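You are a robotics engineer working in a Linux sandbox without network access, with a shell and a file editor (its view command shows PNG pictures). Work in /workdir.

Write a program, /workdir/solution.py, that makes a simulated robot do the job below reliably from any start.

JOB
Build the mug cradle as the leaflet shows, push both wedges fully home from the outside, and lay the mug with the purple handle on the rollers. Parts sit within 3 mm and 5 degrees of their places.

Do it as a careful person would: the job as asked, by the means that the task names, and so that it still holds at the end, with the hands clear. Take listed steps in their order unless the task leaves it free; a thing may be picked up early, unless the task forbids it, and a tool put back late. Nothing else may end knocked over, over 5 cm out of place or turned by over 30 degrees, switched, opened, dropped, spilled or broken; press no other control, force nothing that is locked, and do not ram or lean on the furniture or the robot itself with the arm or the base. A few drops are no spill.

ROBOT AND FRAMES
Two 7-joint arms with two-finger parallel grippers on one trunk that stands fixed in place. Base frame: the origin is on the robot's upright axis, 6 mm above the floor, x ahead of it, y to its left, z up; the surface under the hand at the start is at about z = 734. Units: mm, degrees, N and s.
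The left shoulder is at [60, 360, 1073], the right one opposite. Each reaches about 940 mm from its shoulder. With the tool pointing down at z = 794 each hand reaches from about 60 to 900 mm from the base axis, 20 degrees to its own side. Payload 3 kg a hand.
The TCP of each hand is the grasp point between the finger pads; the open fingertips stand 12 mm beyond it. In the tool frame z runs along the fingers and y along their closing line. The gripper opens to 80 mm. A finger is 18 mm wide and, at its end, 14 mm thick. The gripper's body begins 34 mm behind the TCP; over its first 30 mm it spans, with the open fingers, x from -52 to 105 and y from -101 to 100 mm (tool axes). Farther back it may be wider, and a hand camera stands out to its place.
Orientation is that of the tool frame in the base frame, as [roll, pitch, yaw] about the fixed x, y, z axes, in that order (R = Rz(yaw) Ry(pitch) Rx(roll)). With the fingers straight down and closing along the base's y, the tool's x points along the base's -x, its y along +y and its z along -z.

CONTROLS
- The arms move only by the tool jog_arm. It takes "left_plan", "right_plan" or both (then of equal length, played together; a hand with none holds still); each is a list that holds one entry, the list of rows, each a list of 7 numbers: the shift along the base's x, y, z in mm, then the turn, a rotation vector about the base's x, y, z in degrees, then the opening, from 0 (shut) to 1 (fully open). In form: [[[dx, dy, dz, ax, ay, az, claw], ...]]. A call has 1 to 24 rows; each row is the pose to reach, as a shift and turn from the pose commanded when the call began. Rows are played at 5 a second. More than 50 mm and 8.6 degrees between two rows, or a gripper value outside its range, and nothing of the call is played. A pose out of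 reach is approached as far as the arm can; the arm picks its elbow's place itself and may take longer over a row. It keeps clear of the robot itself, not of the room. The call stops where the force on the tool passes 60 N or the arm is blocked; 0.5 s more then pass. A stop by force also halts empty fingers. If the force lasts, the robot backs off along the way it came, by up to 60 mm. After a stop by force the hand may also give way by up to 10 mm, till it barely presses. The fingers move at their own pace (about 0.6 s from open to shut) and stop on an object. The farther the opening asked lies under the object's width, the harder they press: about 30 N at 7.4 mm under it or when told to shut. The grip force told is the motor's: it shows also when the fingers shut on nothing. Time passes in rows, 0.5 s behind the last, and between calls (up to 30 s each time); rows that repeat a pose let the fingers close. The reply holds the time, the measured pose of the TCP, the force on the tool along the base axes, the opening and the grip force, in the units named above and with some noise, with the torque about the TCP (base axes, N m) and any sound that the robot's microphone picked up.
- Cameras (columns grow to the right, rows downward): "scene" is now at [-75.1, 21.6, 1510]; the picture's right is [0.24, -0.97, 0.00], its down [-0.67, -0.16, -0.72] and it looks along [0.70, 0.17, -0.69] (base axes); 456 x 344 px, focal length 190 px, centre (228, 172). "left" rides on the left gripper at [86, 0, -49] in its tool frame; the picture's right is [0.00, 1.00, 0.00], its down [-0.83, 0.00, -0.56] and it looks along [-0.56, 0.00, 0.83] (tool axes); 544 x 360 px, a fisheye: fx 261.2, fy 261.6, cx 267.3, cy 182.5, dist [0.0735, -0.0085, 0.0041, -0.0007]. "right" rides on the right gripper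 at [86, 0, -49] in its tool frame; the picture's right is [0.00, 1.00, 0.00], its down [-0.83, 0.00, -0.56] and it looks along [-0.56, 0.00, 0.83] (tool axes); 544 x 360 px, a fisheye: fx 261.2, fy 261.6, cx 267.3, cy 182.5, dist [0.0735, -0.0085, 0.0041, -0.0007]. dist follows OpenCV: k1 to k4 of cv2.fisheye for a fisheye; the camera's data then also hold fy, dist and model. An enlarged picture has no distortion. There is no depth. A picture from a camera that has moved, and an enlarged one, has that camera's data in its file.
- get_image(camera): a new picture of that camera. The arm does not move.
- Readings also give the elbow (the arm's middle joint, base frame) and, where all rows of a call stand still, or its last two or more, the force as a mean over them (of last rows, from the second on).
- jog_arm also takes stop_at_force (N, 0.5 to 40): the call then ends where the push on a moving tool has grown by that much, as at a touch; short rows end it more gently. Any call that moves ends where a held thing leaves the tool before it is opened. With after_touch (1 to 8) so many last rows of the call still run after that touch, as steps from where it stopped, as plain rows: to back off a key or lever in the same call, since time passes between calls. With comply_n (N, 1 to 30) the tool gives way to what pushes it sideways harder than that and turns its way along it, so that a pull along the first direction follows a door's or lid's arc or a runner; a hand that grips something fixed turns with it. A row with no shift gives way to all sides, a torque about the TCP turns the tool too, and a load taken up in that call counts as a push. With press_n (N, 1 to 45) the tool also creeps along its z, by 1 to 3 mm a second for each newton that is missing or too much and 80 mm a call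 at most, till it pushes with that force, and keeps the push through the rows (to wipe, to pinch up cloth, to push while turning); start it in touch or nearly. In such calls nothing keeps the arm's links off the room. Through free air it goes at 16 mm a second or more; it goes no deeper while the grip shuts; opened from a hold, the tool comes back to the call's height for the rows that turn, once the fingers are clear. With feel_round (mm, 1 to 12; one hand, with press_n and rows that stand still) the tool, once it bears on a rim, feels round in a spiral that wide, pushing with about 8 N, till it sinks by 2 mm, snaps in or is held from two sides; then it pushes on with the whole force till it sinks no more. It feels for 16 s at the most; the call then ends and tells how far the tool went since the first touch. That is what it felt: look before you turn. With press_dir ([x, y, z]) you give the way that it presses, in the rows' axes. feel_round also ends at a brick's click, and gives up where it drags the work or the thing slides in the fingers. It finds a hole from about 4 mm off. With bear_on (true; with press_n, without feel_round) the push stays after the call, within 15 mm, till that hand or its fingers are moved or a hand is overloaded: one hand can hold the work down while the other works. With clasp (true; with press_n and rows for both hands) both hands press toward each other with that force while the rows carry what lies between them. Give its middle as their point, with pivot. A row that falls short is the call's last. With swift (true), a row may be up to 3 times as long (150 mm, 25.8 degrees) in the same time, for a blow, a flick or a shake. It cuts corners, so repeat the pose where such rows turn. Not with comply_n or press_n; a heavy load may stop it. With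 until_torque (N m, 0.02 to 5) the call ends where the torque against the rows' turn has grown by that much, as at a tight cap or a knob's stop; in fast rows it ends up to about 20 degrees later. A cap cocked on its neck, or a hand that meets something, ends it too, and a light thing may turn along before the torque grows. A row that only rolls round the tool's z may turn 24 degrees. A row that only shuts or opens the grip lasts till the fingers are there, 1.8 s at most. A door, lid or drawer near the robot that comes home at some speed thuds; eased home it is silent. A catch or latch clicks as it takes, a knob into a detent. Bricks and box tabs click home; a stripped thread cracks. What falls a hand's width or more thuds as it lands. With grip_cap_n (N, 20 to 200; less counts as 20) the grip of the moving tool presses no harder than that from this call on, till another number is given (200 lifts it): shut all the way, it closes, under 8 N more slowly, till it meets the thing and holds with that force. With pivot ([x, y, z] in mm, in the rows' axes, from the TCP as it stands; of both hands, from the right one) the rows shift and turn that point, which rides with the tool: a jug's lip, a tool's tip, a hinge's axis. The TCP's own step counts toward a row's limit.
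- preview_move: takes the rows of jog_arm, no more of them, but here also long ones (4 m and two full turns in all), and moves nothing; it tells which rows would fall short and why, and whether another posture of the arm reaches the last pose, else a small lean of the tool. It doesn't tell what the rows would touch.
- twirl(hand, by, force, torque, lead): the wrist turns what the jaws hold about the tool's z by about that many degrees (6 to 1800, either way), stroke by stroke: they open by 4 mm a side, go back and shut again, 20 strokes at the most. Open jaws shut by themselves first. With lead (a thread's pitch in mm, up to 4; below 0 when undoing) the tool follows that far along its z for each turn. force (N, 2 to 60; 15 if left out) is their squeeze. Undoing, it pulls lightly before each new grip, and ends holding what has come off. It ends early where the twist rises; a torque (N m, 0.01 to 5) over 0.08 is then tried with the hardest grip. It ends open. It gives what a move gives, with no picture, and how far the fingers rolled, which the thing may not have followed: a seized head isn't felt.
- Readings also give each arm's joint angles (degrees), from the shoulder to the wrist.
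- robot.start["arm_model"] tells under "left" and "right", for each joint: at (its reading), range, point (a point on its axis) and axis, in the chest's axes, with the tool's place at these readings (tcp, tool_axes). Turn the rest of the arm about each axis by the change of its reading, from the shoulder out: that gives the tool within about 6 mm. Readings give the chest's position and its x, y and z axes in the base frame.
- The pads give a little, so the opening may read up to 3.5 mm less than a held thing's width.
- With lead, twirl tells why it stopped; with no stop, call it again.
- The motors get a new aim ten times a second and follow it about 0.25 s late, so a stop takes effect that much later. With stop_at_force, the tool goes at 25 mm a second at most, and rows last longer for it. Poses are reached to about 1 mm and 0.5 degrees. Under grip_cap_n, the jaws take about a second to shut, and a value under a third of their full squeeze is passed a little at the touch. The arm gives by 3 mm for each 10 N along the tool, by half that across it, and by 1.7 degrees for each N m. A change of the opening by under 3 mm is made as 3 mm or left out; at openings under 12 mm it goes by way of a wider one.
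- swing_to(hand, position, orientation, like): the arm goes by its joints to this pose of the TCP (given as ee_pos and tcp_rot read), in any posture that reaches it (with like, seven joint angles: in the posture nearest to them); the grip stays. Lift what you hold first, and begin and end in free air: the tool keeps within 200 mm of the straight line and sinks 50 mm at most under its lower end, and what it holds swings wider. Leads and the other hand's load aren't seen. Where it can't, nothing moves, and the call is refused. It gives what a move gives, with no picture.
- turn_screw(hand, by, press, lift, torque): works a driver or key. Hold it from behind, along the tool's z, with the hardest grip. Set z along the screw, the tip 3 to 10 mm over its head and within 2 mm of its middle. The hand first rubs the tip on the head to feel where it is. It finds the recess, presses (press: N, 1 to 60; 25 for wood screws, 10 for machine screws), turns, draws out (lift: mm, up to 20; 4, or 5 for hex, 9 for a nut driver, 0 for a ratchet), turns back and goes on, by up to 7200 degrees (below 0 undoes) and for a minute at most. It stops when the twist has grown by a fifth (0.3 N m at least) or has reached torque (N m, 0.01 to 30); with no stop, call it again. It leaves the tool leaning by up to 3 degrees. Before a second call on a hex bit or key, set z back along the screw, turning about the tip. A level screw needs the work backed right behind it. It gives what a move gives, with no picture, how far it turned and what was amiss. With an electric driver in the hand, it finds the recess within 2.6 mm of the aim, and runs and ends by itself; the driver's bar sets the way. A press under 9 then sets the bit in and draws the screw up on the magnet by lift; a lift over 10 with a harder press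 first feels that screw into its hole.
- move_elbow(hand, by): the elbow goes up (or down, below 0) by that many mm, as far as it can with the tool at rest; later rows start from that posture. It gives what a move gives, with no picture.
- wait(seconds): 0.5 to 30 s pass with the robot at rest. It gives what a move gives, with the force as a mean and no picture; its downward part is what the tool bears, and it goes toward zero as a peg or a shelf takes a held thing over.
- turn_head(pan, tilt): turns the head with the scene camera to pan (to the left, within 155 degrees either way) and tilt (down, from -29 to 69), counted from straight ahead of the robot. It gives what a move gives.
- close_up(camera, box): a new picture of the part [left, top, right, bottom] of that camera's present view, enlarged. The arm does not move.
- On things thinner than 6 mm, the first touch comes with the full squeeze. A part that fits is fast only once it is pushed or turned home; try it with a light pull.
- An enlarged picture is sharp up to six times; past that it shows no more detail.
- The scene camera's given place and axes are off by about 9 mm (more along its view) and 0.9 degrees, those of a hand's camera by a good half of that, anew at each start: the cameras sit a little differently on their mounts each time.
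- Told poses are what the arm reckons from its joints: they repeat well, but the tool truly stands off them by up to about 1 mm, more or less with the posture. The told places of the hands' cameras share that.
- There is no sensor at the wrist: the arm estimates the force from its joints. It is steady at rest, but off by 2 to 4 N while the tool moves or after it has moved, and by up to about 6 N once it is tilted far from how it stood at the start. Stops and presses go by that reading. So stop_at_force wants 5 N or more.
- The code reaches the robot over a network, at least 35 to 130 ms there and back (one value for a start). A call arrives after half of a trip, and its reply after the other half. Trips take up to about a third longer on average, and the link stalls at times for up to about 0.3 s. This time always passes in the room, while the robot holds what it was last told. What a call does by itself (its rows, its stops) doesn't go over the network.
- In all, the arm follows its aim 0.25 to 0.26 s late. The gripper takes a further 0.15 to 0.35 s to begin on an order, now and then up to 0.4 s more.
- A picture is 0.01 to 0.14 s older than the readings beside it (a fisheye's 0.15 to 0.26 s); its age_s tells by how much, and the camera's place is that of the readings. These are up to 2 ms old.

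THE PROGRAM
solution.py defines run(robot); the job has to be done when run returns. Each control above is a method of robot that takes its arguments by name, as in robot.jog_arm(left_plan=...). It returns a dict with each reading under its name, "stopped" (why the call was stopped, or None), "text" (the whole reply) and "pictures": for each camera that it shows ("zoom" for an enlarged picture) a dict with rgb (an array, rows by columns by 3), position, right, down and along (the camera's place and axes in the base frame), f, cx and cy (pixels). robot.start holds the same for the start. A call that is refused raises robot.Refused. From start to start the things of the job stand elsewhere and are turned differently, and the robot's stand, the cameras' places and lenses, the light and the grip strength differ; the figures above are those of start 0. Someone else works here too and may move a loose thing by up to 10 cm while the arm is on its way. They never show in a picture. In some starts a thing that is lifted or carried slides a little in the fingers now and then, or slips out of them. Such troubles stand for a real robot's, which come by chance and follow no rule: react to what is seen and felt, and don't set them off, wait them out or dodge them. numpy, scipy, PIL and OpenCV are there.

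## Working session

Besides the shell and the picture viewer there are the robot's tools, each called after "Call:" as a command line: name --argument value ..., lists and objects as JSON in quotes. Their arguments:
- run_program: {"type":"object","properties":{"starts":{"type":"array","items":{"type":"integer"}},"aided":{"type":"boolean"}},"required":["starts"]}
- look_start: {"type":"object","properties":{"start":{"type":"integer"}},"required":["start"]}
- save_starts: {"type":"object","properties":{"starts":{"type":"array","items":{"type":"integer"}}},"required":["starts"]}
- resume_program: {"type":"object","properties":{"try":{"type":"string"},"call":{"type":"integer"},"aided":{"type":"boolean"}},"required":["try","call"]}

Start 0 reads:
clock: 0.0
left_ee_pos: [570.0, 402.6, 1026.6]
left_tcp_rot: [180.0, 0.0, 180.0]
left_ft_force: [0.0, 0.0, 0.0]
left_ft_torque: [0.0, 0.0, 0.0]
left_opening: 79.9
left_grip_force: 0.0
left_joint angles: [-5.0, -3.2, 0.2, 129.3, 0.0, 53.9, -4.8]
left_elbow: [125.1, 365.1, 1393.2]
right_ee_pos: [607.7, -180.2, 1092.5]
right_tcp_rot: [-179.9, 0.0, -179.9]
right_ft_force: [0.0, 0.0, 0.0]
right_ft_torque: [0.0, 0.0, 0.0]
right_opening: 79.9
right_grip_force: 0.1
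right_joint angles: [13.4, 4.1, 4.9, 110.2, -0.4, 65.7, 18.4]
right_elbow: [160.0, -329.0, 1381.9]
chest position: [0.1, -0.1, 1073.0]
chest axes: [[1.0, -0.0003, 0.0], [0.0003, 1.0, 0.0], [0.0, 0.0, 1.0]]
head pan, tilt: [13.7, 43.7]
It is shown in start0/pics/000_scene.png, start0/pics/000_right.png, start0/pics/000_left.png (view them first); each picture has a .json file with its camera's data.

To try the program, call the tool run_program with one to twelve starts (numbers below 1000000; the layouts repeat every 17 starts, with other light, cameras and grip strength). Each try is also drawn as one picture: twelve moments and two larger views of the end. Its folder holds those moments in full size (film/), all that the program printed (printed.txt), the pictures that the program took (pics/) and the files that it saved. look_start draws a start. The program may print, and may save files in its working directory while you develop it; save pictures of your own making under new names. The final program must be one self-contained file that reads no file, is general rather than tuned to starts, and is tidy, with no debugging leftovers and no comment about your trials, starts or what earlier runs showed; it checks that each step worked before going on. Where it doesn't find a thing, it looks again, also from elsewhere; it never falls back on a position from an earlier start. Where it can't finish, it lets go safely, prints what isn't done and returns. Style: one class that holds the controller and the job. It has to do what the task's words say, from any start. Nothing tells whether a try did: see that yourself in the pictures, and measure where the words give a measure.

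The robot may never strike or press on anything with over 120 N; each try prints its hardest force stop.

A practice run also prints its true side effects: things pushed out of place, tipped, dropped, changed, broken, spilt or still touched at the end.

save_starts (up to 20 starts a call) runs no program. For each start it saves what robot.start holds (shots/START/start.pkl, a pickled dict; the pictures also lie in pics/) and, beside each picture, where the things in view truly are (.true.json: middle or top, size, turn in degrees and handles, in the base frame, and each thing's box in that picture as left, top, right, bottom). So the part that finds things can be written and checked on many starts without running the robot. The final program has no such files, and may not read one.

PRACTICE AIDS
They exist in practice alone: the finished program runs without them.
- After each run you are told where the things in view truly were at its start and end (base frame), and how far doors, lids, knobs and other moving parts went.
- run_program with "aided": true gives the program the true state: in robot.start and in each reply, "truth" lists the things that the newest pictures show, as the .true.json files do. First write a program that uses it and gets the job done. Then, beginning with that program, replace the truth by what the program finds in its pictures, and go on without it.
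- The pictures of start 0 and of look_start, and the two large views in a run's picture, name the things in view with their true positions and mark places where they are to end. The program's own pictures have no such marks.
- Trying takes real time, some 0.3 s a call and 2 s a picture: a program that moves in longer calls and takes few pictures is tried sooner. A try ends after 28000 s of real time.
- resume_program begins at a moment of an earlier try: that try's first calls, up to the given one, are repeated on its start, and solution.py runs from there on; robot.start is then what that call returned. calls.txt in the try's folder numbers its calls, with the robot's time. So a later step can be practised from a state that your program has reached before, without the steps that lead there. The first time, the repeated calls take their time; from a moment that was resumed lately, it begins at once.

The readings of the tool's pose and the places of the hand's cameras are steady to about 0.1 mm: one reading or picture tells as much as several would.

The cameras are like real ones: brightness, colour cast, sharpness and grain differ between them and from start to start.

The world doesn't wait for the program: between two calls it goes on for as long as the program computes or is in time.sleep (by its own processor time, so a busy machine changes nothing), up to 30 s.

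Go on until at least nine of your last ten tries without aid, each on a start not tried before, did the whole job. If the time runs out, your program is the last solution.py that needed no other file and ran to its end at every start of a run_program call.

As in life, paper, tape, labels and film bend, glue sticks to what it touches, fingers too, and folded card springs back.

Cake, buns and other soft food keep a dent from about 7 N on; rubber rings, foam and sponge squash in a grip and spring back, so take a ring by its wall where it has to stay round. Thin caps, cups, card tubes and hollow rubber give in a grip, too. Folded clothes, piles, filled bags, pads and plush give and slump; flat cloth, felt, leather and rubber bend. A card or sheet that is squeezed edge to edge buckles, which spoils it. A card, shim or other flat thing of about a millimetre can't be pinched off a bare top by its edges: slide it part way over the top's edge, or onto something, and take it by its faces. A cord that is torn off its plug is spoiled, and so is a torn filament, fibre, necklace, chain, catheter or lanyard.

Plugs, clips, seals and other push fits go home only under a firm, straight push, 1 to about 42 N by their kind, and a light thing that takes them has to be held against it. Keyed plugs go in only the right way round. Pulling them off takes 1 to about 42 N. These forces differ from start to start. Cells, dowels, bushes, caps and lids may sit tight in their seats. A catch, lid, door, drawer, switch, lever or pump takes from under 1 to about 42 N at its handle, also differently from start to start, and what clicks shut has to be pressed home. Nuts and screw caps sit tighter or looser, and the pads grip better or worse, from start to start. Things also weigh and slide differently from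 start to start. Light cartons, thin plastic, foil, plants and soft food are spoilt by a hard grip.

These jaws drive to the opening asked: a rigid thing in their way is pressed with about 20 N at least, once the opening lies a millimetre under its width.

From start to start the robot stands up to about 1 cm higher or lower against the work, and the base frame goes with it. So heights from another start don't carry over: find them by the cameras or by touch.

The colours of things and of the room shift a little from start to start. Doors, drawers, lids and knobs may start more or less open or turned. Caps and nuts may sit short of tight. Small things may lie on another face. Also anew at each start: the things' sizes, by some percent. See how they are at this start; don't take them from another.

```bash
cd /workdir; ls -laR . | head -50; cat start0/pics/*.json
```

```text
.:
total 16
drwxr-xr-x  4 agent agent 4096 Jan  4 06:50 .
drwxr-xr-x 22 root  root  4096 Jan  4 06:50 ..
drwxr-xr-x  2 agent agent 4096 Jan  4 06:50 pics
drwxr-xr-x  3 agent agent 4096 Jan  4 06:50 start0

./pics:
total 8
drwxr-xr-x 2 agent agent 4096 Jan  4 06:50 .
drwxr-xr-x 4 agent agent 4096 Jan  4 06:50 ..

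./start0:
total 12
drwxr-xr-x 3 agent agent 4096 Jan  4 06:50 .
drwxr-xr-x 4 agent agent 4096 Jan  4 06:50 ..
drwxr-xr-x 2 agent agent 4096 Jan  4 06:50 pics

./start0/pics:
total 816
drwxr-xr-x 2 agent agent   4096 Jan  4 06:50 .
drwxr-xr-x 3 agent agent   4096 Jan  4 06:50 ..
-rw-r--r-- 1 agent agent    268 Jan  1  1970 000_left.json
-rw-r--r-- 1 agent agent 282588 Jan  1  1970 000_left.png
-rw-r--r-- 1 agent agent    270 Jan  1  1970 000_right.json
-rw-r--r-- 1 agent agent 305542 Jan  1  1970 000_right.png
-rw-r--r-- 1 agent agent    192 Jan  1  1970 000_scene.json
-rw-r--r-- 1 agent agent 223276 Jan  1  1970 000_scene.png
{"position": [484.2, 402.0, 1073.9], "right": [-0.0014, 1.0, -0.0008], "down": [0.8272, 0.0016, 0.5619], "along": [0.5619, 0.0, -0.8272], "f": 261.2, "cx": 267.3, "cy": 182.5, "fy": 261.6, "dist": [0.0735, -0.0085, 0.0041, -0.0007], "model": "fisheye", "age_s": 0.184}{"position": [520.8, -180.3, 1142.0], "right": [-0.0032, 1.0, -0.0015], "down": [0.827, 0.0035, 0.5622], "along": [0.5622, 0.0007, -0.827], "f": 261.2, "cx": 267.3, "cy": 182.5, "fy": 261.6, "dist": [0.0735, -0.0085, 0.0041, -0.0007], "model": "fisheye", "age_s": 0.159}{"position": [-75.1, 21.6, 1510.0], "right": [0.2358, -0.9718, 0.0], "down": [-0.672, -0.163, -0.7224], "along": [0.702, 0.1703, -0.6915], "f": 190.3, "cx": 228.0, "cy": 172.0, "age_s": 0.026}
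```

View /workdir/start0/pics/000_scene.png

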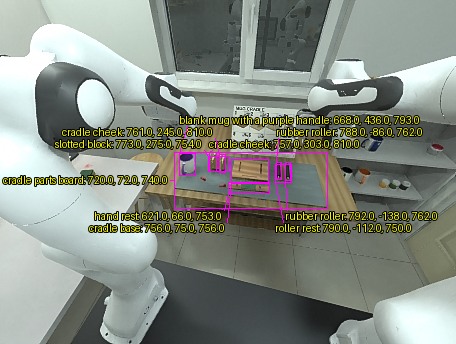

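View /workdir/start0/pics/000_right.png

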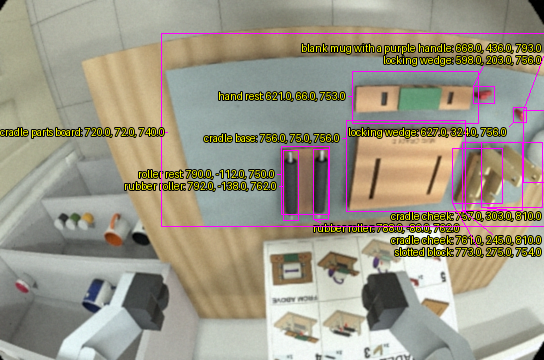

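View /workdir/start0/pics/000_left.png

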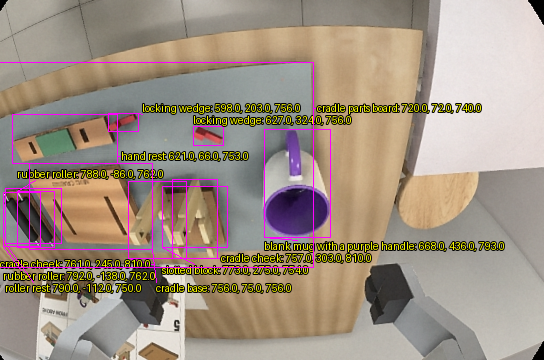

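Call:
save_starts --starts '[0,1,2,3,4,5,6,7,8,9,10,11,12,13,14,15,16]'

```text
shots/0: start.pkl, pics/000_scene.true.json, pics/000_right.true.json, pics/000_left.true.json
shots/1: start.pkl, pics/000_scene.true.json, pics/000_right.true.json, pics/000_left.true.json
shots/2: start.pkl, pics/000_scene.true.json, pics/000_right.true.json, pics/000_left.true.json
shots/3: start.pkl, pics/000_scene.true.json, pics/000_right.true.json, pics/000_left.true.json
shots/4: start.pkl, pics/000_scene.true.json, pics/000_right.true.json, pics/000_left.true.json
shots/5: start.pkl, pics/000_scene.true.json, pics/000_right.true.json, pics/000_left.true.json
shots/6: start.pkl, pics/000_scene.true.json, pics/000_right.true.json, pics/000_left.true.json
shots/7: start.pkl, pics/000_scene.true.json, pics/000_right.true.json, pics/000_left.true.json
shots/8: start.pkl, pics/000_scene.true.json, pics/000_right.true.json, pics/000_left.true.json
shots/9: start.pkl, pics/000_scene.true.json, pics/000_right.true.json, pics/000_left.true.json
shots/10: start.pkl, pics/000_scene.true.json, pics/000_right.true.json, pics/000_left.true.json
shots/11: start.pkl, pics/000_scene.true.json, pics/000_right.true.json, pics/000_left.true.json
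shots/12: start.pkl, pics/000_scene.true.json, pics/000_right.true.json, pics/000_left.true.json
shots/13: start.pkl, pics/000_scene.true.json, pics/000_right.true.json, pics/000_left.true.json
shots/14: start.pkl, pics/000_scene.true.json, pics/000_right.true.json, pics/000_left.true.json
shots/15: start.pkl, pics/000_scene.true.json, pics/000_right.true.json, pics/000_left.true.json
shots/16: start.pkl, pics/000_scene.true.json, pics/000_right.true.json, pics/000_left.true.json
```

```bash
cd /workdir; ls -R shots | head -30; cat shots/0/pics/*scene*.true.json; nproc; python3 -c "import cv2,scipy,numpy;print(cv2.__version__,scipy.__version__,numpy.__version__)"; pip list 2>/dev/null
```

```text
shots:
0
1
10
11
12
13
14
15
16
2
3
4
5
6
7
8
9

shots/0:
pics
start.pkl

shots/0/pics:
000_left.json
000_left.png
000_left.true.json
000_right.json
000_right.png
000_right.true.json
{"time_s": 0.0, "things": [{"name": "cradle cheek", "centre": [757.0, 303.0, 810.0], "size": [9.0, 139.0, 121.0], "yaw": -86.0, "tilt": 0, "foot_top_z": [750.0, 871.0], "box": [209, 152, 216, 171]}, {"name": "rubber roller", "centre": [788.0, -86.0, 762.0], "size": [148.0, 23.0, 23.0], "yaw": 4.0, "tilt": 0, "foot_top_z": [751.0, 774.0], "box": [276, 162, 281, 179]}, {"name": "locking wedge", "centre": [627.0, 324.0, 756.0], "size": [37.0, 8.0, 20.0], "yaw": -119.0, "tilt": 0, "foot_top_z": [746.0, 767.0]}, {"name": "cradle cheek", "centre": [761.0, 245.0, 810.0], "size": [9.0, 139.0, 121.0], "yaw": -86.0, "tilt": 0, "foot_top_z": [750.0, 871.0], "box": [219, 154, 225, 172]}, {"name": "rubber roller", "centre": [792.0, -138.0, 762.0], "size": [148.0, 23.0, 23.0], "yaw": 4.0, "tilt": 0, "foot_top_z": [751.0, 774.0], "box": [285, 162, 290, 180]}, {"name": "locking wedge", "centre": [598.0, 203.0, 756.0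], "size": [37.0, 8.0, 20.0], "yaw": -76.0, "tilt": 0, "foot_top_z": [746.0, 767.0]}, {"name": "hand rest", "centre": [621.0, 66.0, 753.0], "size": [218.0, 41.0, 15.0], "yaw": -84.0, "tilt": 0, "foot_top_z": [746.0, 761.0], "box": [228, 182, 269, 193]}, {"name": "blank mug with a purple handle", "centre": [668.0, 436.0, 793.0], "size": [121.0, 80.0, 94.0], "yaw": 4.0, "tilt": 0, "foot_top_z": [746.0, 840.0], "box": [179, 153, 195, 175]}, {"name": "slotted block", "centre": [773.0, 275.0, 754.0], "size": [98.0, 117.0, 16.0], "yaw": -86.0, "tilt": 0, "foot_top_z": [746.0, 762.0], "box": [208, 156, 228, 171]}, {"name": "roller rest", "centre": [790.0, -112.0, 750.0], "size": [83.0, 143.0, 7.0], "yaw": -86.0, "tilt": 0, "foot_top_z": [746.0, 753.0], "box": [275, 164, 291, 182]}, {"name": "cradle base", "centre": [756.0, 75.0, 756.0], "size": [205.0, 161.0, 19.0], "yaw": -86.0, "tilt": 0, "foot_top_z": [746.0, 765.0], "box": [231, 159, 268, 183]}, {"name": "cradle parts board", "centre": [720.0, 72.0, 740.0], "size": [793.0, 324.0, 12.0], "yaw": -86.0, "tilt": 0, "foot_top_z": [734.0, 746.0], "box": [174, 152, 327, 208]}]}2
4.12.0 1.16.1 2.3.5
```

```bash
cd /workdir; cat > tr.py <<'E'
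import json,glob,pickle
for s in range(17):
    d={}
    for f in sorted(glob.glob(f'shots/{s}/pics/*.true.json')):
        for t in json.load(open(f))['things']:
            d[(t['name'],tuple(t['centre']))]=t
    st=pickle.load(open(f'shots/{s}/start.pkl','rb'))
    print('---',s,st['left_ee_pos'],st['right_ee_pos'],st['left_tcp_rot'],st['right_tcp_rot'])
    for k in sorted(d):
        t=d[k]; print('  ',t['name'][:22].ljust(22),t['centre'],t['size'],t['yaw'],t['tilt'],t['foot_top_z'],{a:b for a,b in t.items() if a not in('name','centre','size','yaw','tilt','foot_top_z','box')})
print(st.keys()); print(st['arm_model']); print(st['text'])
E
python3 tr.py
```

```text
--- 0 [570.0, 402.6, 1026.6] [607.7, -180.2, 1092.5] [180.0, 0.0, 180.0] [-179.9, 0.0, -179.9]
   blank mug with a purpl [668.0, 436.0, 793.0] [121.0, 80.0, 94.0] 4.0 0 [746.0, 840.0] {}
   cradle base            [756.0, 75.0, 756.0] [205.0, 161.0, 19.0] -86.0 0 [746.0, 765.0] {}
   cradle cheek           [757.0, 303.0, 810.0] [9.0, 139.0, 121.0] -86.0 0 [750.0, 871.0] {}
   cradle cheek           [761.0, 245.0, 810.0] [9.0, 139.0, 121.0] -86.0 0 [750.0, 871.0] {}
   cradle parts board     [720.0, 72.0, 740.0] [793.0, 324.0, 12.0] -86.0 0 [734.0, 746.0] {}
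   hand rest              [621.0, 66.0, 753.0] [218.0, 41.0, 15.0] -84.0 0 [746.0, 761.0] {}
   locking wedge          [598.0, 203.0, 756.0] [37.0, 8.0, 20.0] -76.0 0 [746.0, 767.0] {}
   locking wedge          [627.0, 324.0, 756.0] [37.0, 8.0, 20.0] -119.0 0 [746.0, 767.0] {}
   roller rest            [790.0, -112.0, 750.0] [83.0, 143.0, 7.0] -86.0 0 [746.0, 753.0] {}
   rubber roller          [788.0, -86.0, 762.0] [148.0, 23.0, 23.0] 4.0 0 [751.0, 774.0] {}
   rubber roller          [792.0, -138.0, 762.0] [148.0, 23.0, 23.0] 4.0 0 [751.0, 774.0] {}
   slotted block          [773.0, 275.0, 754.0] [98.0, 117.0, 16.0] -86.0 0 [746.0, 762.0] {}
--- 1 [575.0, 336.0, 993.4] [523.8, -123.7, 1040.1] [180.0, 0.0, -180.0] [-180.0, 0.0, -180.0]
   blank mug with a purpl [699.0, 390.0, 793.0] [122.0, 81.0, 94.0] -115.0 0 [745.0, 840.0] {}
   cradle base            [765.0, 65.0, 755.0] [207.0, 162.0, 20.0] -88.0 0 [745.0, 765.0] {}
   cradle cheek           [774.0, 284.0, 810.0] [9.0, 140.0, 122.0] -88.0 0 [749.0, 871.0] {}
   cradle cheek           [776.0, 225.0, 810.0] [9.0, 140.0, 122.0] -88.0 0 [749.0, 871.0] {}
   cradle parts board     [730.0, 64.0, 739.0] [755.0, 324.0, 12.0] -88.0 0 [734.0, 745.0] {}
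   hand rest              [630.0, 61.0, 753.0] [220.0, 41.0, 15.0] -86.0 0 [745.0, 760.0] {}
   locking wedge          [562.0, -24.0, 752.0] [37.0, 8.0, 21.0] -157.0 31 [734.0, 771.0] {}
   locking wedge          [617.0, 295.0, 756.0] [37.0, 8.0, 21.0] 179.0 0 [745.0, 766.0] {}
   roller rest            [793.0, -113.0, 749.0] [97.0, 142.0, 7.0] -88.0 0 [745.0, 752.0] {}
   rubber roller          [792.0, -83.0, 761.0] [150.0, 24.0, 24.0] 2.0 3 [749.0, 773.0] {}
   rubber roller          [807.0, -143.0, 761.0] [150.0, 24.0, 24.0] -177.0 31 [745.0, 777.0] {}
   slotted block          [790.0, 255.0, 753.0] [98.0, 118.0, 16.0] -88.0 0 [745.0, 761.0] {}
--- 2 [565.2, 223.0, 1006.0] [531.3, -300.1, 1015.3] [-180.0, 0.0, -180.0] [-179.9, 0.0, -179.9]
   blank mug with a purpl [710.0, 300.0, 803.0] [124.0, 82.0, 95.0] -114.0 0 [755.0, 850.0] {}
   cradle base            [779.0, -58.0, 765.0] [209.0, 164.0, 20.0] -92.0 0 [755.0, 775.0] {}
   cradle cheek           [800.0, 98.0, 820.0] [9.0, 141.0, 123.0] -92.0 0 [759.0, 882.0] {}
   cradle cheek           [802.0, 158.0, 820.0] [9.0, 141.0, 123.0] -92.0 0 [759.0, 882.0] {}
   cradle parts board     [744.0, -57.0, 749.0] [747.0, 323.0, 12.0] -92.0 0 [743.0, 755.0] {}
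   hand rest              [644.0, -54.0, 762.0] [223.0, 42.0, 15.0] -90.0 0 [755.0, 770.0] {}
   locking wedge          [565.0, -85.0, 747.0] [38.0, 8.0, 21.0] 74.0 90 [743.0, 751.0] {}
   locking wedge          [816.0, -330.0, 765.0] [38.0, 8.0, 21.0] -105.0 0 [755.0, 776.0] {}
   roller rest            [795.0, -236.0, 758.0] [86.0, 140.0, 7.0] -92.0 0 [755.0, 762.0] {}
   rubber roller          [794.0, -263.0, 771.0] [151.0, 24.0, 24.0] -2.0 0 [759.0, 783.0] {}
   rubber roller          [796.0, -210.0, 771.0] [151.0, 24.0, 24.0] -2.0 0 [759.0, 783.0] {}
   slotted block          [816.0, 127.0, 763.0] [99.0, 119.0, 16.0] -92.0 0 [755.0, 771.0] {}
--- 3 [473.5, 232.8, 1100.1] [610.1, -218.3, 1030.5] [-180.0, 0.0, -180.0] [180.0, 0.0, -180.0]
   blank mug with a purpl [750.0, 431.0, 794.0] [116.0, 77.0, 90.0] -100.0 12 [737.0, 851.0] {}
   cradle base            [766.0, 6.0, 769.0] [196.0, 154.0, 19.0] -93.0 0 [760.0, 778.0] {}
   cradle cheek           [792.0, 163.0, 821.0] [8.0, 133.0, 116.0] -93.0 0 [763.0, 879.0] {}
   cradle cheek           [794.0, 219.0, 821.0] [8.0, 133.0, 116.0] -93.0 0 [763.0, 879.0] {}
   cradle parts board     [729.0, 8.0, 754.0] [745.0, 338.0, 12.0] -93.0 0 [748.0, 760.0] {}
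   hand rest              [624.0, 13.0, 767.0] [209.0, 39.0, 14.0] -91.0 0 [760.0, 774.0] {}
   locking wedge          [551.0, -152.0, 769.0] [36.0, 8.0, 20.0] -41.0 0 [760.0, 779.0] {}
   locking wedge          [571.0, 185.0, 769.0] [36.0, 8.0, 20.0] -131.0 0 [760.0, 779.0] {}
   roller rest            [780.0, -172.0, 763.0] [90.0, 144.0, 7.0] -93.0 0 [760.0, 767.0] {}
   rubber roller          [781.0, -144.0, 775.0] [142.0, 22.0, 22.0] -3.0 1 [764.0, 786.0] {}
   rubber roller          [838.0, -240.0, 771.0] [142.0, 22.0, 22.0] -7.0 0 [760.0, 782.0] {}
--- 4 [458.7, 294.7, 1091.3] [480.5, -66.5, 1044.1] [180.0, 0.0, -180.0] [-180.0, 0.0, 180.0]
   blank mug with a purpl [848.0, 489.0, 795.0] [124.0, 82.0, 96.0] 127.0 0 [747.0, 843.0] {}
   cradle cheek           [765.0, 345.0, 813.0] [9.0, 142.0, 124.0] -83.0 0 [751.0, 874.0] {}
   cradle cheek           [772.0, 286.0, 813.0] [9.0, 142.0, 124.0] -83.0 0 [751.0, 874.0] {}
   cradle parts board     [739.0, 118.0, 741.0] [773.0, 325.0, 12.0] -83.0 0 [735.0, 747.0] {}
   hand rest              [640.0, 106.0, 754.0] [224.0, 42.0, 15.0] -81.0 0 [747.0, 762.0] {}
   locking wedge          [579.0, -75.0, 739.0] [38.0, 8.0, 21.0] 121.0 90 [735.0, 743.0] {}
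   locking wedge          [689.0, 375.0, 757.0] [38.0, 8.0, 21.0] 67.0 0 [747.0, 768.0] {}
   roller rest            [817.0, -58.0, 750.0] [85.0, 143.0, 7.0] -83.0 0 [747.0, 754.0] {}
   rubber roller          [814.0, -32.0, 763.0] [152.0, 24.0, 24.0] 7.0 0 [751.0, 775.0] {}
   rubber roller          [820.0, -84.0, 763.0] [152.0, 24.0, 24.0] 7.0 0 [751.0, 775.0] {}
--- 5 [520.1, 185.5, 1069.8] [612.4, -276.3, 1041.2] [179.9, -0.1, -179.9] [179.9, 0.1, -179.9]
   blank mug with a purpl [692.0, 341.0, 794.0] [117.0, 77.0, 91.0] 71.0 0 [749.0, 839.0] {}
   cradle base            [748.0, -11.0, 758.0] [198.0, 156.0, 19.0] -89.0 0 [749.0, 767.0] {}
   cradle cheek           [763.0, 202.0, 811.0] [8.0, 134.0, 117.0] -89.0 0 [752.0, 869.0] {}
   cradle cheek           [764.0, 146.0, 811.0] [8.0, 134.0, 117.0] -89.0 0 [752.0, 869.0] {}
   cradle parts board     [712.0, -11.0, 743.0] [739.0, 325.0, 12.0] -89.0 0 [737.0, 749.0] {}
   hand rest              [612.0, -12.0, 756.0] [211.0, 40.0, 14.0] -87.0 0 [749.0, 763.0] {}
   locking wedge          [534.0, 97.0, 747.0] [36.0, 8.0, 20.0] 80.0 0 [737.0, 757.0] {}
   locking wedge          [662.0, -222.0, 759.0] [36.0, 8.0, 20.0] -3.0 0 [749.0, 768.0] {}
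   roller rest            [772.0, -186.0, 752.0] [90.0, 150.0, 7.0] -89.0 0 [749.0, 755.0] {}
   rubber roller          [771.0, -158.0, 764.0] [143.0, 23.0, 23.0] 1.0 2 [752.0, 776.0] {}
   rubber roller          [772.0, -214.0, 764.0] [143.0, 23.0, 23.0] 1.0 2 [752.0, 776.0] {}
   slotted block          [777.0, 174.0, 756.0] [94.0, 113.0, 15.0] -89.0 0 [749.0, 764.0] {}
--- 6 [448.6, 255.2, 1034.4] [596.0, -136.2, 1053.9] [180.0, 0.0, -180.0] [179.9, 0.0, 179.9]
   blank mug with a purpl [678.0, 382.0, 788.0] [120.0, 79.0, 93.0] -57.0 0 [742.0, 834.0] {}
   cradle base            [804.0, 69.0, 751.0] [203.0, 159.0, 19.0] -89.0 0 [742.0, 761.0] {}
   cradle cheek           [818.0, 234.0, 805.0] [9.0, 137.0, 120.0] -89.0 0 [746.0, 865.0] {}
   cradle cheek           [818.0, 292.0, 805.0] [9.0, 137.0, 120.0] -89.0 0 [746.0, 865.0] {}
   cradle parts board     [768.0, 68.0, 736.0] [775.0, 325.0, 11.0] -89.0 0 [731.0, 742.0] {}
   hand rest              [667.0, 67.0, 749.0] [216.0, 41.0, 14.0] -87.0 0 [742.0, 756.0] {}
   locking wedge          [629.0, 216.0, 752.0] [37.0, 8.0, 20.0] 77.0 0 [742.0, 762.0] {}
   locking wedge          [663.0, -112.0, 752.0] [37.0, 8.0, 20.0] -63.0 0 [742.0, 762.0] {}
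   roller rest            [827.0, -115.0, 745.0] [89.0, 142.0, 7.0] -89.0 0 [742.0, 749.0] {}
   rubber roller          [827.0, -143.0, 758.0] [147.0, 23.0, 23.0] 1.0 0 [746.0, 769.0] {}
   rubber roller          [827.0, -88.0, 758.0] [147.0, 23.0, 23.0] 1.0 0 [746.0, 769.0] {}
--- 7 [551.2, 266.6, 1069.2] [539.5, -264.1, 1054.9] [180.0, 0.1, 180.0] [180.0, 0.0, 180.0]
   blank mug with a purpl [792.0, 341.0, 788.0] [118.0, 78.0, 91.0] 169.0 0 [742.0, 833.0] {}
   cradle cheek           [843.0, 162.0, 805.0] [9.0, 135.0, 118.0] -96.0 0 [746.0, 864.0] {}
   cradle cheek           [849.0, 218.0, 805.0] [9.0, 135.0, 118.0] -96.0 0 [746.0, 864.0] {}
   hand rest              [669.0, -50.0, 749.0] [213.0, 40.0, 14.0] -94.0 0 [742.0, 756.0] {}
   locking wedge          [682.0, -278.0, 752.0] [36.0, 8.0, 20.0] -76.0 0 [742.0, 762.0] {}
   locking wedge          [723.0, 236.0, 752.0] [36.0, 8.0, 20.0] -67.0 0 [742.0, 762.0] {}
   roller rest            [809.0, -196.0, 745.0] [96.0, 155.0, 6.0] -96.0 0 [742.0, 748.0] {}
   rubber roller          [806.0, -226.0, 757.0] [145.0, 23.0, 23.0] -6.0 4 [745.0, 770.0] {}
   rubber roller          [812.0, -167.0, 757.0] [145.0, 23.0, 23.0] -6.0 4 [745.0, 770.0] {}
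--- 8 [468.9, 225.5, 995.6] [609.5, -275.0, 1082.7] [180.0, 0.0, -179.9] [-179.9, 0.0, 180.0]
   blank mug with a purpl [848.0, 310.0, 794.0] [124.0, 82.0, 96.0] 24.0 0 [746.0, 842.0] {}
   cradle base            [755.0, -31.0, 756.0] [210.0, 165.0, 20.0] -91.0 0 [746.0, 766.0] {}
   cradle cheek           [772.0, 129.0, 812.0] [9.0, 142.0, 124.0] -91.0 0 [750.0, 874.0] {}
   cradle cheek           [773.0, 188.0, 812.0] [9.0, 142.0, 124.0] -91.0 0 [750.0, 874.0] {}
   cradle parts board     [721.0, -30.0, 740.0] [757.0, 315.0, 12.0] -91.0 0 [734.0, 746.0] {}
   hand rest              [623.0, -29.0, 754.0] [224.0, 42.0, 15.0] -89.0 0 [746.0, 761.0] {}
   locking wedge          [646.0, 122.0, 757.0] [38.0, 8.0, 21.0] 31.0 0 [746.0, 767.0] {}
   locking wedge          [714.0, -313.0, 757.0] [38.0, 8.0, 21.0] 12.0 0 [746.0, 767.0] {}
   roller rest            [774.0, -211.0, 750.0] [96.0, 142.0, 7.0] -91.0 0 [746.0, 753.0] {}
   rubber roller          [774.0, -241.0, 762.0] [152.0, 24.0, 24.0] -1.0 2 [750.0, 775.0] {}
   rubber roller          [774.0, -181.0, 762.0] [152.0, 24.0, 24.0] -1.0 2 [750.0, 775.0] {}
   slotted block          [788.0, 158.0, 754.0] [100.0, 120.0, 16.0] -91.0 0 [746.0, 762.0] {}
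--- 9 [309.6, 697.8, 996.2] [479.5, -72.0, 1022.7] [180.0, 0.0, -179.9] [-180.0, 0.0, -180.0]
   blank mug with a purpl [637.0, 371.0, 794.0] [119.0, 79.0, 92.0] -15.0 0 [748.0, 840.0] {}
   cradle base            [779.0, 85.0, 757.0] [201.0, 158.0, 19.0] -86.0 0 [748.0, 767.0] {}
   cradle cheek           [782.0, 299.0, 811.0] [9.0, 136.0, 119.0] -86.0 0 [752.0, 871.0] {}
   cradle cheek           [786.0, 242.0, 811.0] [9.0, 136.0, 119.0] -86.0 0 [752.0, 871.0] {}
   cradle parts board     [742.0, 82.0, 742.0] [739.0, 337.0, 12.0] -86.0 0 [736.0, 748.0] {}
   hand rest              [638.0, 75.0, 755.0] [215.0, 40.0, 14.0] -84.0 0 [748.0, 762.0] {}
   locking wedge          [591.0, -103.0, 758.0] [36.0, 8.0, 20.0] -9.0 0 [748.0, 768.0] {}
   locking wedge          [757.0, 353.0, 758.0] [36.0, 8.0, 20.0] 17.0 0 [748.0, 768.0] {}
   roller rest            [814.0, -89.0, 751.0] [87.0, 142.0, 7.0] -86.0 0 [748.0, 755.0] {}
   rubber roller          [812.0, -62.0, 763.0] [146.0, 23.0, 23.0] 4.0 0 [752.0, 775.0] {}
   rubber roller          [816.0, -116.0, 763.0] [146.0, 23.0, 23.0] 4.0 0 [752.0, 775.0] {}
--- 10 [581.5, 361.6, 1014.6] [614.8, -183.7, 1100.6] [-180.0, 0.0, 179.9] [180.0, 0.0, -180.0]
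   blank mug with a purpl [846.0, 378.0, 806.0] [123.0, 81.0, 95.0] 68.0 0 [759.0, 853.0] {}
   cradle base            [816.0, 27.0, 768.0] [208.0, 163.0, 20.0] -89.0 0 [759.0, 778.0] {}
   cradle cheek           [830.0, 249.0, 824.0] [9.0, 140.0, 123.0] -89.0 0 [762.0, 885.0] {}
   cradle cheek           [831.0, 190.0, 824.0] [9.0, 140.0, 123.0] -89.0 0 [762.0, 885.0] {}
   cradle parts board     [780.0, 27.0, 753.0] [767.0, 326.0, 11.0] -89.0 0 [747.0, 759.0] {}
   hand rest              [680.0, 26.0, 766.0] [222.0, 42.0, 15.0] -87.0 0 [759.0, 773.0] {}
   locking wedge          [597.0, 88.0, 757.0] [38.0, 8.0, 21.0] -99.0 0 [747.0, 768.0] {}
   locking wedge          [601.0, 221.0, 763.0] [38.0, 8.0, 21.0] -37.0 27 [746.0, 780.0] {}
   roller rest            [840.0, -155.0, 762.0] [87.0, 148.0, 6.0] -89.0 0 [758.0, 765.0] {}
   rubber roller          [840.0, -182.0, 774.0] [150.0, 24.0, 24.0] 1.0 0 [762.0, 786.0] {}
   rubber roller          [878.0, -128.0, 775.0] [150.0, 24.0, 24.0] -172.0 23 [757.0, 793.0] {}
   slotted block          [845.0, 219.0, 766.0] [99.0, 119.0, 16.0] -89.0 0 [759.0, 774.0] {}
--- 11 [576.1, 248.6, 1050.1] [543.6, -203.8, 1097.6] [179.9, -0.1, 179.9] [180.0, 0.0, -180.0]
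   blank mug with a purpl [798.0, 395.0, 804.0] [115.0, 76.0, 89.0] 24.0 0 [759.0, 848.0] {}
   cradle base            [776.0, 47.0, 768.0] [195.0, 153.0, 18.0] -86.0 0 [759.0, 778.0] {}
   cradle cheek           [779.0, 273.0, 820.0] [8.0, 132.0, 115.0] -86.0 0 [763.0, 878.0] {}
   cradle cheek           [782.0, 218.0, 820.0] [8.0, 132.0, 115.0] -86.0 0 [763.0, 878.0] {}
   cradle parts board     [740.0, 45.0, 753.0] [790.0, 322.0, 11.0] -86.0 0 [748.0, 759.0] {}
   hand rest              [641.0, 39.0, 766.0] [208.0, 39.0, 14.0] -84.0 0 [759.0, 773.0] {}
   locking wedge          [564.0, -68.0, 752.0] [35.0, 8.0, 19.0] -114.0 90 [748.0, 755.0] {}
   locking wedge          [587.0, -10.0, 769.0] [35.0, 8.0, 19.0] 161.0 0 [759.0, 779.0] {}
   roller rest            [809.0, -139.0, 763.0] [86.0, 159.0, 7.0] -86.0 0 [759.0, 766.0] {}
   rubber roller          [807.0, -112.0, 774.0] [141.0, 22.0, 22.0] 4.0 0 [763.0, 786.0] {}
   rubber roller          [810.0, -165.0, 774.0] [141.0, 22.0, 22.0] 4.0 0 [763.0, 786.0] {}
   slotted block          [794.0, 246.0, 767.0] [93.0, 111.0, 15.0] -86.0 0 [759.0, 774.0] {}
--- 12 [504.9, 272.0, 1065.9] [593.1, -191.7, 1048.1] [-179.9, 0.0, -179.8] [180.0, 0.0, -179.9]
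   blank mug with a purpl [690.0, 419.0, 804.0] [117.0, 77.0, 90.0] 176.0 0 [759.0, 849.0] {}
   cradle base            [795.0, 95.0, 768.0] [198.0, 155.0, 19.0] -83.0 0 [759.0, 778.0] {}
   cradle cheek           [786.0, 311.0, 821.0] [8.0, 134.0, 117.0] -83.0 0 [763.0, 880.0] {}
   cradle cheek           [793.0, 255.0, 821.0] [8.0, 134.0, 117.0] -83.0 0 [763.0, 880.0] {}
   cradle parts board     [759.0, 91.0, 753.0] [751.0, 324.0, 12.0] -83.0 0 [747.0, 759.0] {}
   hand rest              [660.0, 78.0, 766.0] [211.0, 40.0, 14.0] -81.0 0 [759.0, 773.0] {}
   locking wedge          [613.0, 294.0, 769.0] [36.0, 8.0, 20.0] 76.0 0 [759.0, 779.0] {}
   locking wedge          [638.0, -135.0, 769.0] [36.0, 8.0, 20.0] 99.0 0 [759.0, 779.0] {}
   roller rest            [838.0, -80.0, 762.0] [95.0, 157.0, 6.0] -83.0 0 [759.0, 765.0] {}
   rubber roller          [841.0, -110.0, 774.0] [143.0, 23.0, 23.0] 7.0 4 [762.0, 786.0] {}
   rubber roller          [917.0, -147.0, 770.0] [143.0, 23.0, 23.0] -171.0 0 [759.0, 782.0] {}
   slotted block          [803.0, 285.0, 767.0] [94.0, 113.0, 15.0] -83.0 0 [759.0, 774.0] {}
--- 13 [581.6, 356.8, 997.5] [516.1, -94.8, 1025.5] [180.0, 0.0, -179.9] [-180.0, 0.1, -179.9]
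   blank mug with a purpl [782.0, 505.0, 801.0] [123.0, 81.0, 95.0] -133.0 0 [753.0, 848.0] {}
   cradle base            [830.0, 134.0, 763.0] [208.0, 163.0, 20.0] -85.0 0 [753.0, 773.0] {}
   cradle cheek           [824.0, 359.0, 819.0] [9.0, 140.0, 123.0] -85.0 0 [757.0, 880.0] {}
   cradle cheek           [830.0, 300.0, 819.0] [9.0, 140.0, 123.0] -85.0 0 [757.0, 880.0] {}
   cradle parts board     [796.0, 131.0, 748.0] [782.0, 316.0, 12.0] -85.0 0 [742.0, 753.0] {}
   hand rest              [698.0, 121.0, 761.0] [222.0, 42.0, 15.0] -83.0 0 [753.0, 768.0] {}
   locking wedge          [617.0, 182.0, 758.0] [38.0, 8.0, 21.0] 50.0 27 [741.0, 775.0] {}
   locking wedge          [664.0, -38.0, 764.0] [38.0, 8.0, 21.0] -171.0 0 [753.0, 774.0] {}
   roller rest            [869.0, -49.0, 756.0] [94.0, 156.0, 6.0] -85.0 0 [753.0, 760.0] {}
   rubber roller          [866.0, -21.0, 769.0] [150.0, 24.0, 24.0] 5.0 3 [756.0, 781.0] {}
   rubber roller          [872.0, -79.0, 769.0] [150.0, 24.0, 24.0] 5.0 3 [756.0, 781.0] {}
   slotted block          [842.0, 331.0, 761.0] [99.0, 119.0, 16.0] -85.0 0 [753.0, 769.0] {}
--- 14 [536.0, 316.1, 1019.0] [662.2, -193.6, 1086.7] [180.0, 0.0, 180.0] [-179.9, 0.0, 179.9]
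   blank mug with a purpl [754.0, 408.0, 793.0] [121.0, 80.0, 93.0] 99.0 0 [747.0, 840.0] {}
   cradle base            [747.0, 30.0, 756.0] [204.0, 161.0, 19.0] -90.0 0 [747.0, 766.0] {}
   cradle cheek           [763.0, 200.0, 811.0] [9.0, 138.0, 121.0] -90.0 0 [751.0, 871.0] {}
   cradle cheek           [763.0, 258.0, 811.0] [9.0, 138.0, 121.0] -90.0 0 [751.0, 871.0] {}
   cradle parts board     [711.0, 30.0, 741.0] [798.0, 324.0, 12.0] -90.0 0 [735.0, 747.0] {}
   hand rest              [611.0, 30.0, 754.0] [218.0, 41.0, 15.0] -88.0 0 [747.0, 761.0] {}
   locking wedge          [675.0, -250.0, 757.0] [37.0, 8.0, 20.0] -119.0 0 [747.0, 767.0] {}
   locking wedge          [737.0, 156.0, 757.0] [37.0, 8.0, 20.0] 170.0 0 [747.0, 767.0] {}
   roller rest            [769.0, -160.0, 750.0] [84.0, 139.0, 7.0] -90.0 0 [747.0, 753.0] {}
   rubber roller          [769.0, -186.0, 762.0] [148.0, 23.0, 23.0] 0.0 0 [751.0, 774.0] {}
   rubber roller          [769.0, -134.0, 762.0] [148.0, 23.0, 23.0] 0.0 0 [751.0, 774.0] {}
   slotted block          [778.0, 229.0, 754.0] [97.0, 117.0, 16.0] -90.0 0 [747.0, 762.0] {}
--- 15 [592.6, 290.5, 1009.9] [575.6, -164.5, 997.4] [-180.0, 0.0, 179.9] [-180.0, -0.1, 179.9]
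   blank mug with a purpl [720.0, 341.0, 799.0] [116.0, 76.0, 89.0] -153.0 0 [755.0, 844.0] {}
   cradle base            [769.0, 23.0, 764.0] [195.0, 154.0, 19.0] -92.0 0 [755.0, 773.0] {}
   cradle cheek           [792.0, 190.0, 816.0] [8.0, 132.0, 115.0] -92.0 0 [758.0, 874.0] {}
   cradle cheek           [794.0, 246.0, 816.0] [8.0, 132.0, 115.0] -92.0 0 [758.0, 874.0] {}
   cradle parts board     [734.0, 24.0, 749.0] [785.0, 320.0, 11.0] -92.0 0 [743.0, 755.0] {}
   hand rest              [635.0, 28.0, 762.0] [209.0, 39.0, 14.0] -90.0 0 [755.0, 769.0] {}
   locking wedge          [669.0, -252.0, 764.0] [35.0, 8.0, 20.0] -179.0 0 [755.0, 774.0] {}
   locking wedge          [670.0, 176.0, 764.0] [35.0, 8.0, 20.0] -81.0 0 [755.0, 774.0] {}
   roller rest            [783.0, -164.0, 758.0] [88.0, 157.0, 7.0] -92.0 0 [755.0, 761.0] {}
   rubber roller          [782.0, -192.0, 770.0] [141.0, 22.0, 22.0] -2.0 1 [758.0, 781.0] {}
   rubber roller          [784.0, -137.0, 770.0] [141.0, 22.0, 22.0] -2.0 1 [758.0, 781.0] {}
   slotted block          [807.0, 218.0, 762.0] [93.0, 112.0, 15.0] -92.0 0 [755.0, 770.0] {}
--- 16 [636.5, 279.3, 1023.1] [575.4, -241.7, 1058.8] [180.0, 0.0, 180.0] [-179.9, 0.0, 180.0]
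   blank mug with a purpl [706.0, 318.0, 801.0] [119.0, 78.0, 92.0] -103.0 0 [756.0, 847.0] {}
   cradle base            [824.0, 3.0, 765.0] [201.0, 158.0, 19.0] -91.0 0 [756.0, 775.0] {}
   cradle cheek           [844.0, 174.0, 819.0] [9.0, 136.0, 119.0] -91.0 0 [759.0, 878.0] {}
   cradle cheek           [846.0, 231.0, 819.0] [9.0, 136.0, 119.0] -91.0 0 [759.0, 878.0] {}
   cradle parts board     [787.0, 4.0, 750.0] [800.0, 331.0, 12.0] -91.0 0 [744.0, 756.0] {}
   hand rest              [685.0, 6.0, 763.0] [214.0, 40.0, 14.0] -89.0 0 [756.0, 770.0] {}
   locking wedge          [729.0, 158.0, 766.0] [36.0, 8.0, 20.0] 97.0 0 [756.0, 776.0] {}
   locking wedge          [814.0, -257.0, 766.0] [36.0, 8.0, 20.0] -36.0 0 [756.0, 776.0] {}
   roller rest            [842.0, -188.0, 759.0] [96.0, 156.0, 7.0] -91.0 0 [755.0, 762.0] {}
   rubber roller          [841.0, -218.0, 771.0] [145.0, 23.0, 23.0] -1.0 4 [759.0, 783.0] {}
   rubber roller          [842.0, -158.0, 771.0] [145.0, 23.0, 23.0] -1.0 4 [759.0, 783.0] {}
   slotted block          [859.0, 202.0, 763.0] [96.0, 115.0, 15.0] -91.0 0 [756.0, 771.0] {}
dict_keys(['stopped', 'text', 'clock', 'left_ee_pos', 'left_tcp_rot', 'left_ft_force', 'left_ft_torque', 'left_opening', 'left_grip_force', 'left_joint angles', 'left_elbow', 'right_ee_pos', 'right_tcp_rot', 'right_ft_force', 'right_ft_torque', 'right_opening', 'right_grip_force', 'right_joint angles', 'right_elbow', 'chest position', 'chest axes', 'head pan, tilt', 'pictures', 'arm_model'])
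{'left': {'at': [5.69, 8.52, 2.38, 114.99, -0.46, 56.52, 8.29], 'range': [[-164.0, 164.0], [-99.0, 99.0], [-164.0, 164.0], [6.0, 174.0], [-164.0, 164.0], [-33.0, 179.0], [-209.0, 119.0]], 'point': [[60.0, 360.0, 0.0], [60.0, 360.0, 0.0], [106.6, 355.4, 312.5], [187.3, 343.9, 300.3], [549.4, 291.9, 157.2], [549.4, 291.9, 157.2], [636.5, 279.2, 50.2]], 'axis': [[0.0, 0.0, -1.0], [0.0991, 0.9951, 0.0], [-0.1474, 0.0147, -0.989], [0.1398, 0.9902, -0.0061], [-0.8253, 0.12, 0.5518], [0.1443, 0.9895, 0.0006], [0.0001, -0.0006, 1.0]], 'slides': [False, False, False, False, False, False, False], 'tcp': [636.4, 279.3, -49.8], 'tool_axes': [[-1.0, 0.0001, 0.0001], [0.0001, 1.0, 0.0006], [-0.0001, 0.0006, -1.0]]}, 'right': {'at': [6.73, -2.5, 6.16, 123.39, 0.15, 59.08, 12.82], 'range': [[-164.0, 164.0], [-99.0, 99.0], [-164.0, 164.0], [6.0, 174.0], [-164.0, 164.0], [-33.0, 179.0], [-209.0, 119.0]], 'point': [[60.0, -360.0, 0.0], [60.0, -360.0, 0.0], [46.3, -361.6, 315.7], [126.7, -343.2, 319.3], [489.3, -260.8, 192.8], [489.3, -260.8, 192.8], [575.2, -241.6, 85.9]], 'axis': [[0.0, 0.0, 1.0], [-0.1172, 0.9931, 0.0], [-0.0433, -0.0051, 0.999], [-0.2231, 0.9748, -0.0047], [0.8369, 0.1891, -0.5136], [-0.2218, 0.9751, -0.0024], [0.0008, -0.0023, -1.0]], 'slides': [False, False, False, False, False, False, False], 'tcp': [575.2, -241.8, -14.1], 'tool_axes': [[-1.0, 0.0002, -0.0008], [0.0002, 1.0, -0.0023], [0.0008, -0.0023, -1.0]]}}
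clock: 0.0
left_ee_pos: [636.5, 279.3, 1023.1]
left_tcp_rot: [180.0, 0.0, 180.0]
left_ft_force: [0.0, 0.0, 0.0]
left_ft_torque: [0.0, 0.0, 0.0]
left_opening: 80.2
left_grip_force: 0.0
left_joint angles: [5.7, 8.5, 2.4, 115.0, -0.5, 56.5, 8.3]
left_elbow: [187.1, 343.8, 1372.8]
right_ee_pos: [575.4, -241.7, 1058.8]
right_tcp_rot: [-179.9, 0.0, 180.0]
right_ft_force: [0.0, 0.0, 0.0]
right_ft_torque: [0.0, 0.0, 0.0]
right_opening: 80.2
right_grip_force: 0.0
right_joint angles: [6.7, -2.5, 6.2, 123.4, 0.2, 59.1, 12.8]
right_elbow: [126.9, -342.9, 1392.1]
chest position: [-0.1, 0.1, 1073.1]
chest axes: [[1.0, 0.0001, 0.0], [-0.0001, 1.0, 0.0], [0.0, 0.0, 1.0]]
head pan, tilt: [5.5, 41.4]
```

```bash
cd /workdir; cat > solution.py <<'E'
import numpy as np, os
def run(robot):
    print(os.getcwd(), os.listdir('.'), os.path.exists('/workdir/tr.py'))
    r=robot.close_up(camera='scene', box=[225,95,300,160])
    print(r['text']); print({k:v for k,v in r['pictures']['zoom'].items() if k!='rgb'}, r['pictures']['zoom']['rgb'].shape)
    r=robot.close_up(camera='scene', box=[170,135,260,200])
    r=robot.close_up(camera='scene', box=[230,135,320,200])
    rows=[[40*i,35*i,0,0,0,0,1] for i in range(1,8)]
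    r=robot.jog_arm(right_plan=[rows])
    print(r['text']); print(r.keys(), r['pictures'].keys())
    r=robot.get_image(camera='right')
    print(r['text']); print(r.get('truth'))
    r=robot.close_up(camera='right', box=[170,50,370,250])
    print({k:v for k,v in r['pictures']['zoom'].items() if k!='rgb'}, r['pictures']['zoom']['rgb'].shape)
    r=robot.close_up(camera='left', box=[120,160,240,280])
E
```

```text
(no output)
```

Call:
run_program --starts '[0]' --aided true

```text
start 0: the program crashed; ended at 0 s after 4 calls; force stops 0; side effects: none; picture: runs/002_start0/film.png
truly, at the start (base frame, mm): cradle cheek middle [757.0, 303.0, 810.0], turned -86.0 degrees; rubber roller middle [788.0, -86.0, 762.0], turned 4.0 degrees; locking wedge middle [627.0, 324.0, 756.0], turned -119.0 degrees; cradle cheek middle [761.0, 245.0, 810.0], turned -86.0 degrees; rubber roller middle [792.0, -138.0, 762.0], turned 4.0 degrees; locking wedge middle [598.0, 203.0, 756.0], turned -76.0 degrees; hand rest middle [621.0, 66.0, 753.0], turned -84.0 degrees; blank mug with a purple handle middle [668.0, 436.0, 793.0], turned 4.0 degrees; slotted block middle [773.0, 275.0, 754.0], turned -86.0 degrees; roller rest middle [790.0, -112.0, 750.0], turned -86.0 degrees; cradle base middle [756.0, 75.0, 756.0], turned -86.0 degrees; cradle parts board middle [720.0, 72.0, 740.0], turned -86.0 degrees
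truly, at the end (base frame, mm): cradle cheek middle [757.0, 303.0, 810.0], turned -86.0 degrees; rubber roller middle [788.0, -86.0, 762.0], turned 4.0 degrees; locking wedge middle [627.0, 324.0, 756.0], turned -119.0 degrees; cradle cheek middle [761.0, 245.0, 810.0], turned -86.0 degrees; rubber roller middle [792.0, -138.0, 762.0], turned 4.0 degrees; locking wedge middle [598.0, 203.0, 756.0], turned -76.0 degrees; hand rest middle [621.0, 66.0, 753.0], turned -84.0 degrees; blank mug with a purple handle middle [668.0, 436.0, 793.0], turned 4.0 degrees; slotted block middle [773.0, 275.0, 754.0], turned -86.0 degrees; roller rest middle [790.0, -112.0, 750.0], turned -86.0 degrees; cradle base middle [756.0, 75.0, 756.0], turned -86.0 degrees; cradle parts board middle [720.0, 72.0, 740.0], turned -86.0 degrees
/workdir/runs/002_start0 ['.link', 'solution.py', 'printed.txt', 'pics'] True
5.29 times; it has an f, cx and cy of its own
{'position': array([ -75.1,   21.6, 1510. ]), 'right': array([ 0.236 , -0.9718,  0.    ]), 'down': array([-0.672 , -0.1632, -0.7224]), 'along': array([ 0.702 ,  0.1705, -0.6915]), 'f': 1006.9, 'cx': 45.4, 'cy': 407.5, 'age_s': 0.033} (344, 456, 3)
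Traceback (most recent call last):
  File "solution.py", line 9, in run
    r=robot.jog_arm(right_plan=[rows])
Refused: row 1 steps farther than a row can; nothing moved
```

```bash
cd /workdir; sed -i 's/\[40\*i,35\*i,0,0,0,0,1\] for i in range(1,8)/[25*i,30*i,0,0,0,0,1] for i in range(1,9)/' solution.py; ls runs/002_start0 runs/002_start0/pics
```

```text
runs/002_start0:
calls.txt
film
film.png
pics
printed.txt
solution.py

runs/002_start0/pics:
000_left.json
000_left.png
000_right.json
000_right.png
000_scene.json
000_scene.png
001_zoom.json
001_zoom.png
002_zoom.json
002_zoom.png
003_zoom.json
003_zoom.png
```

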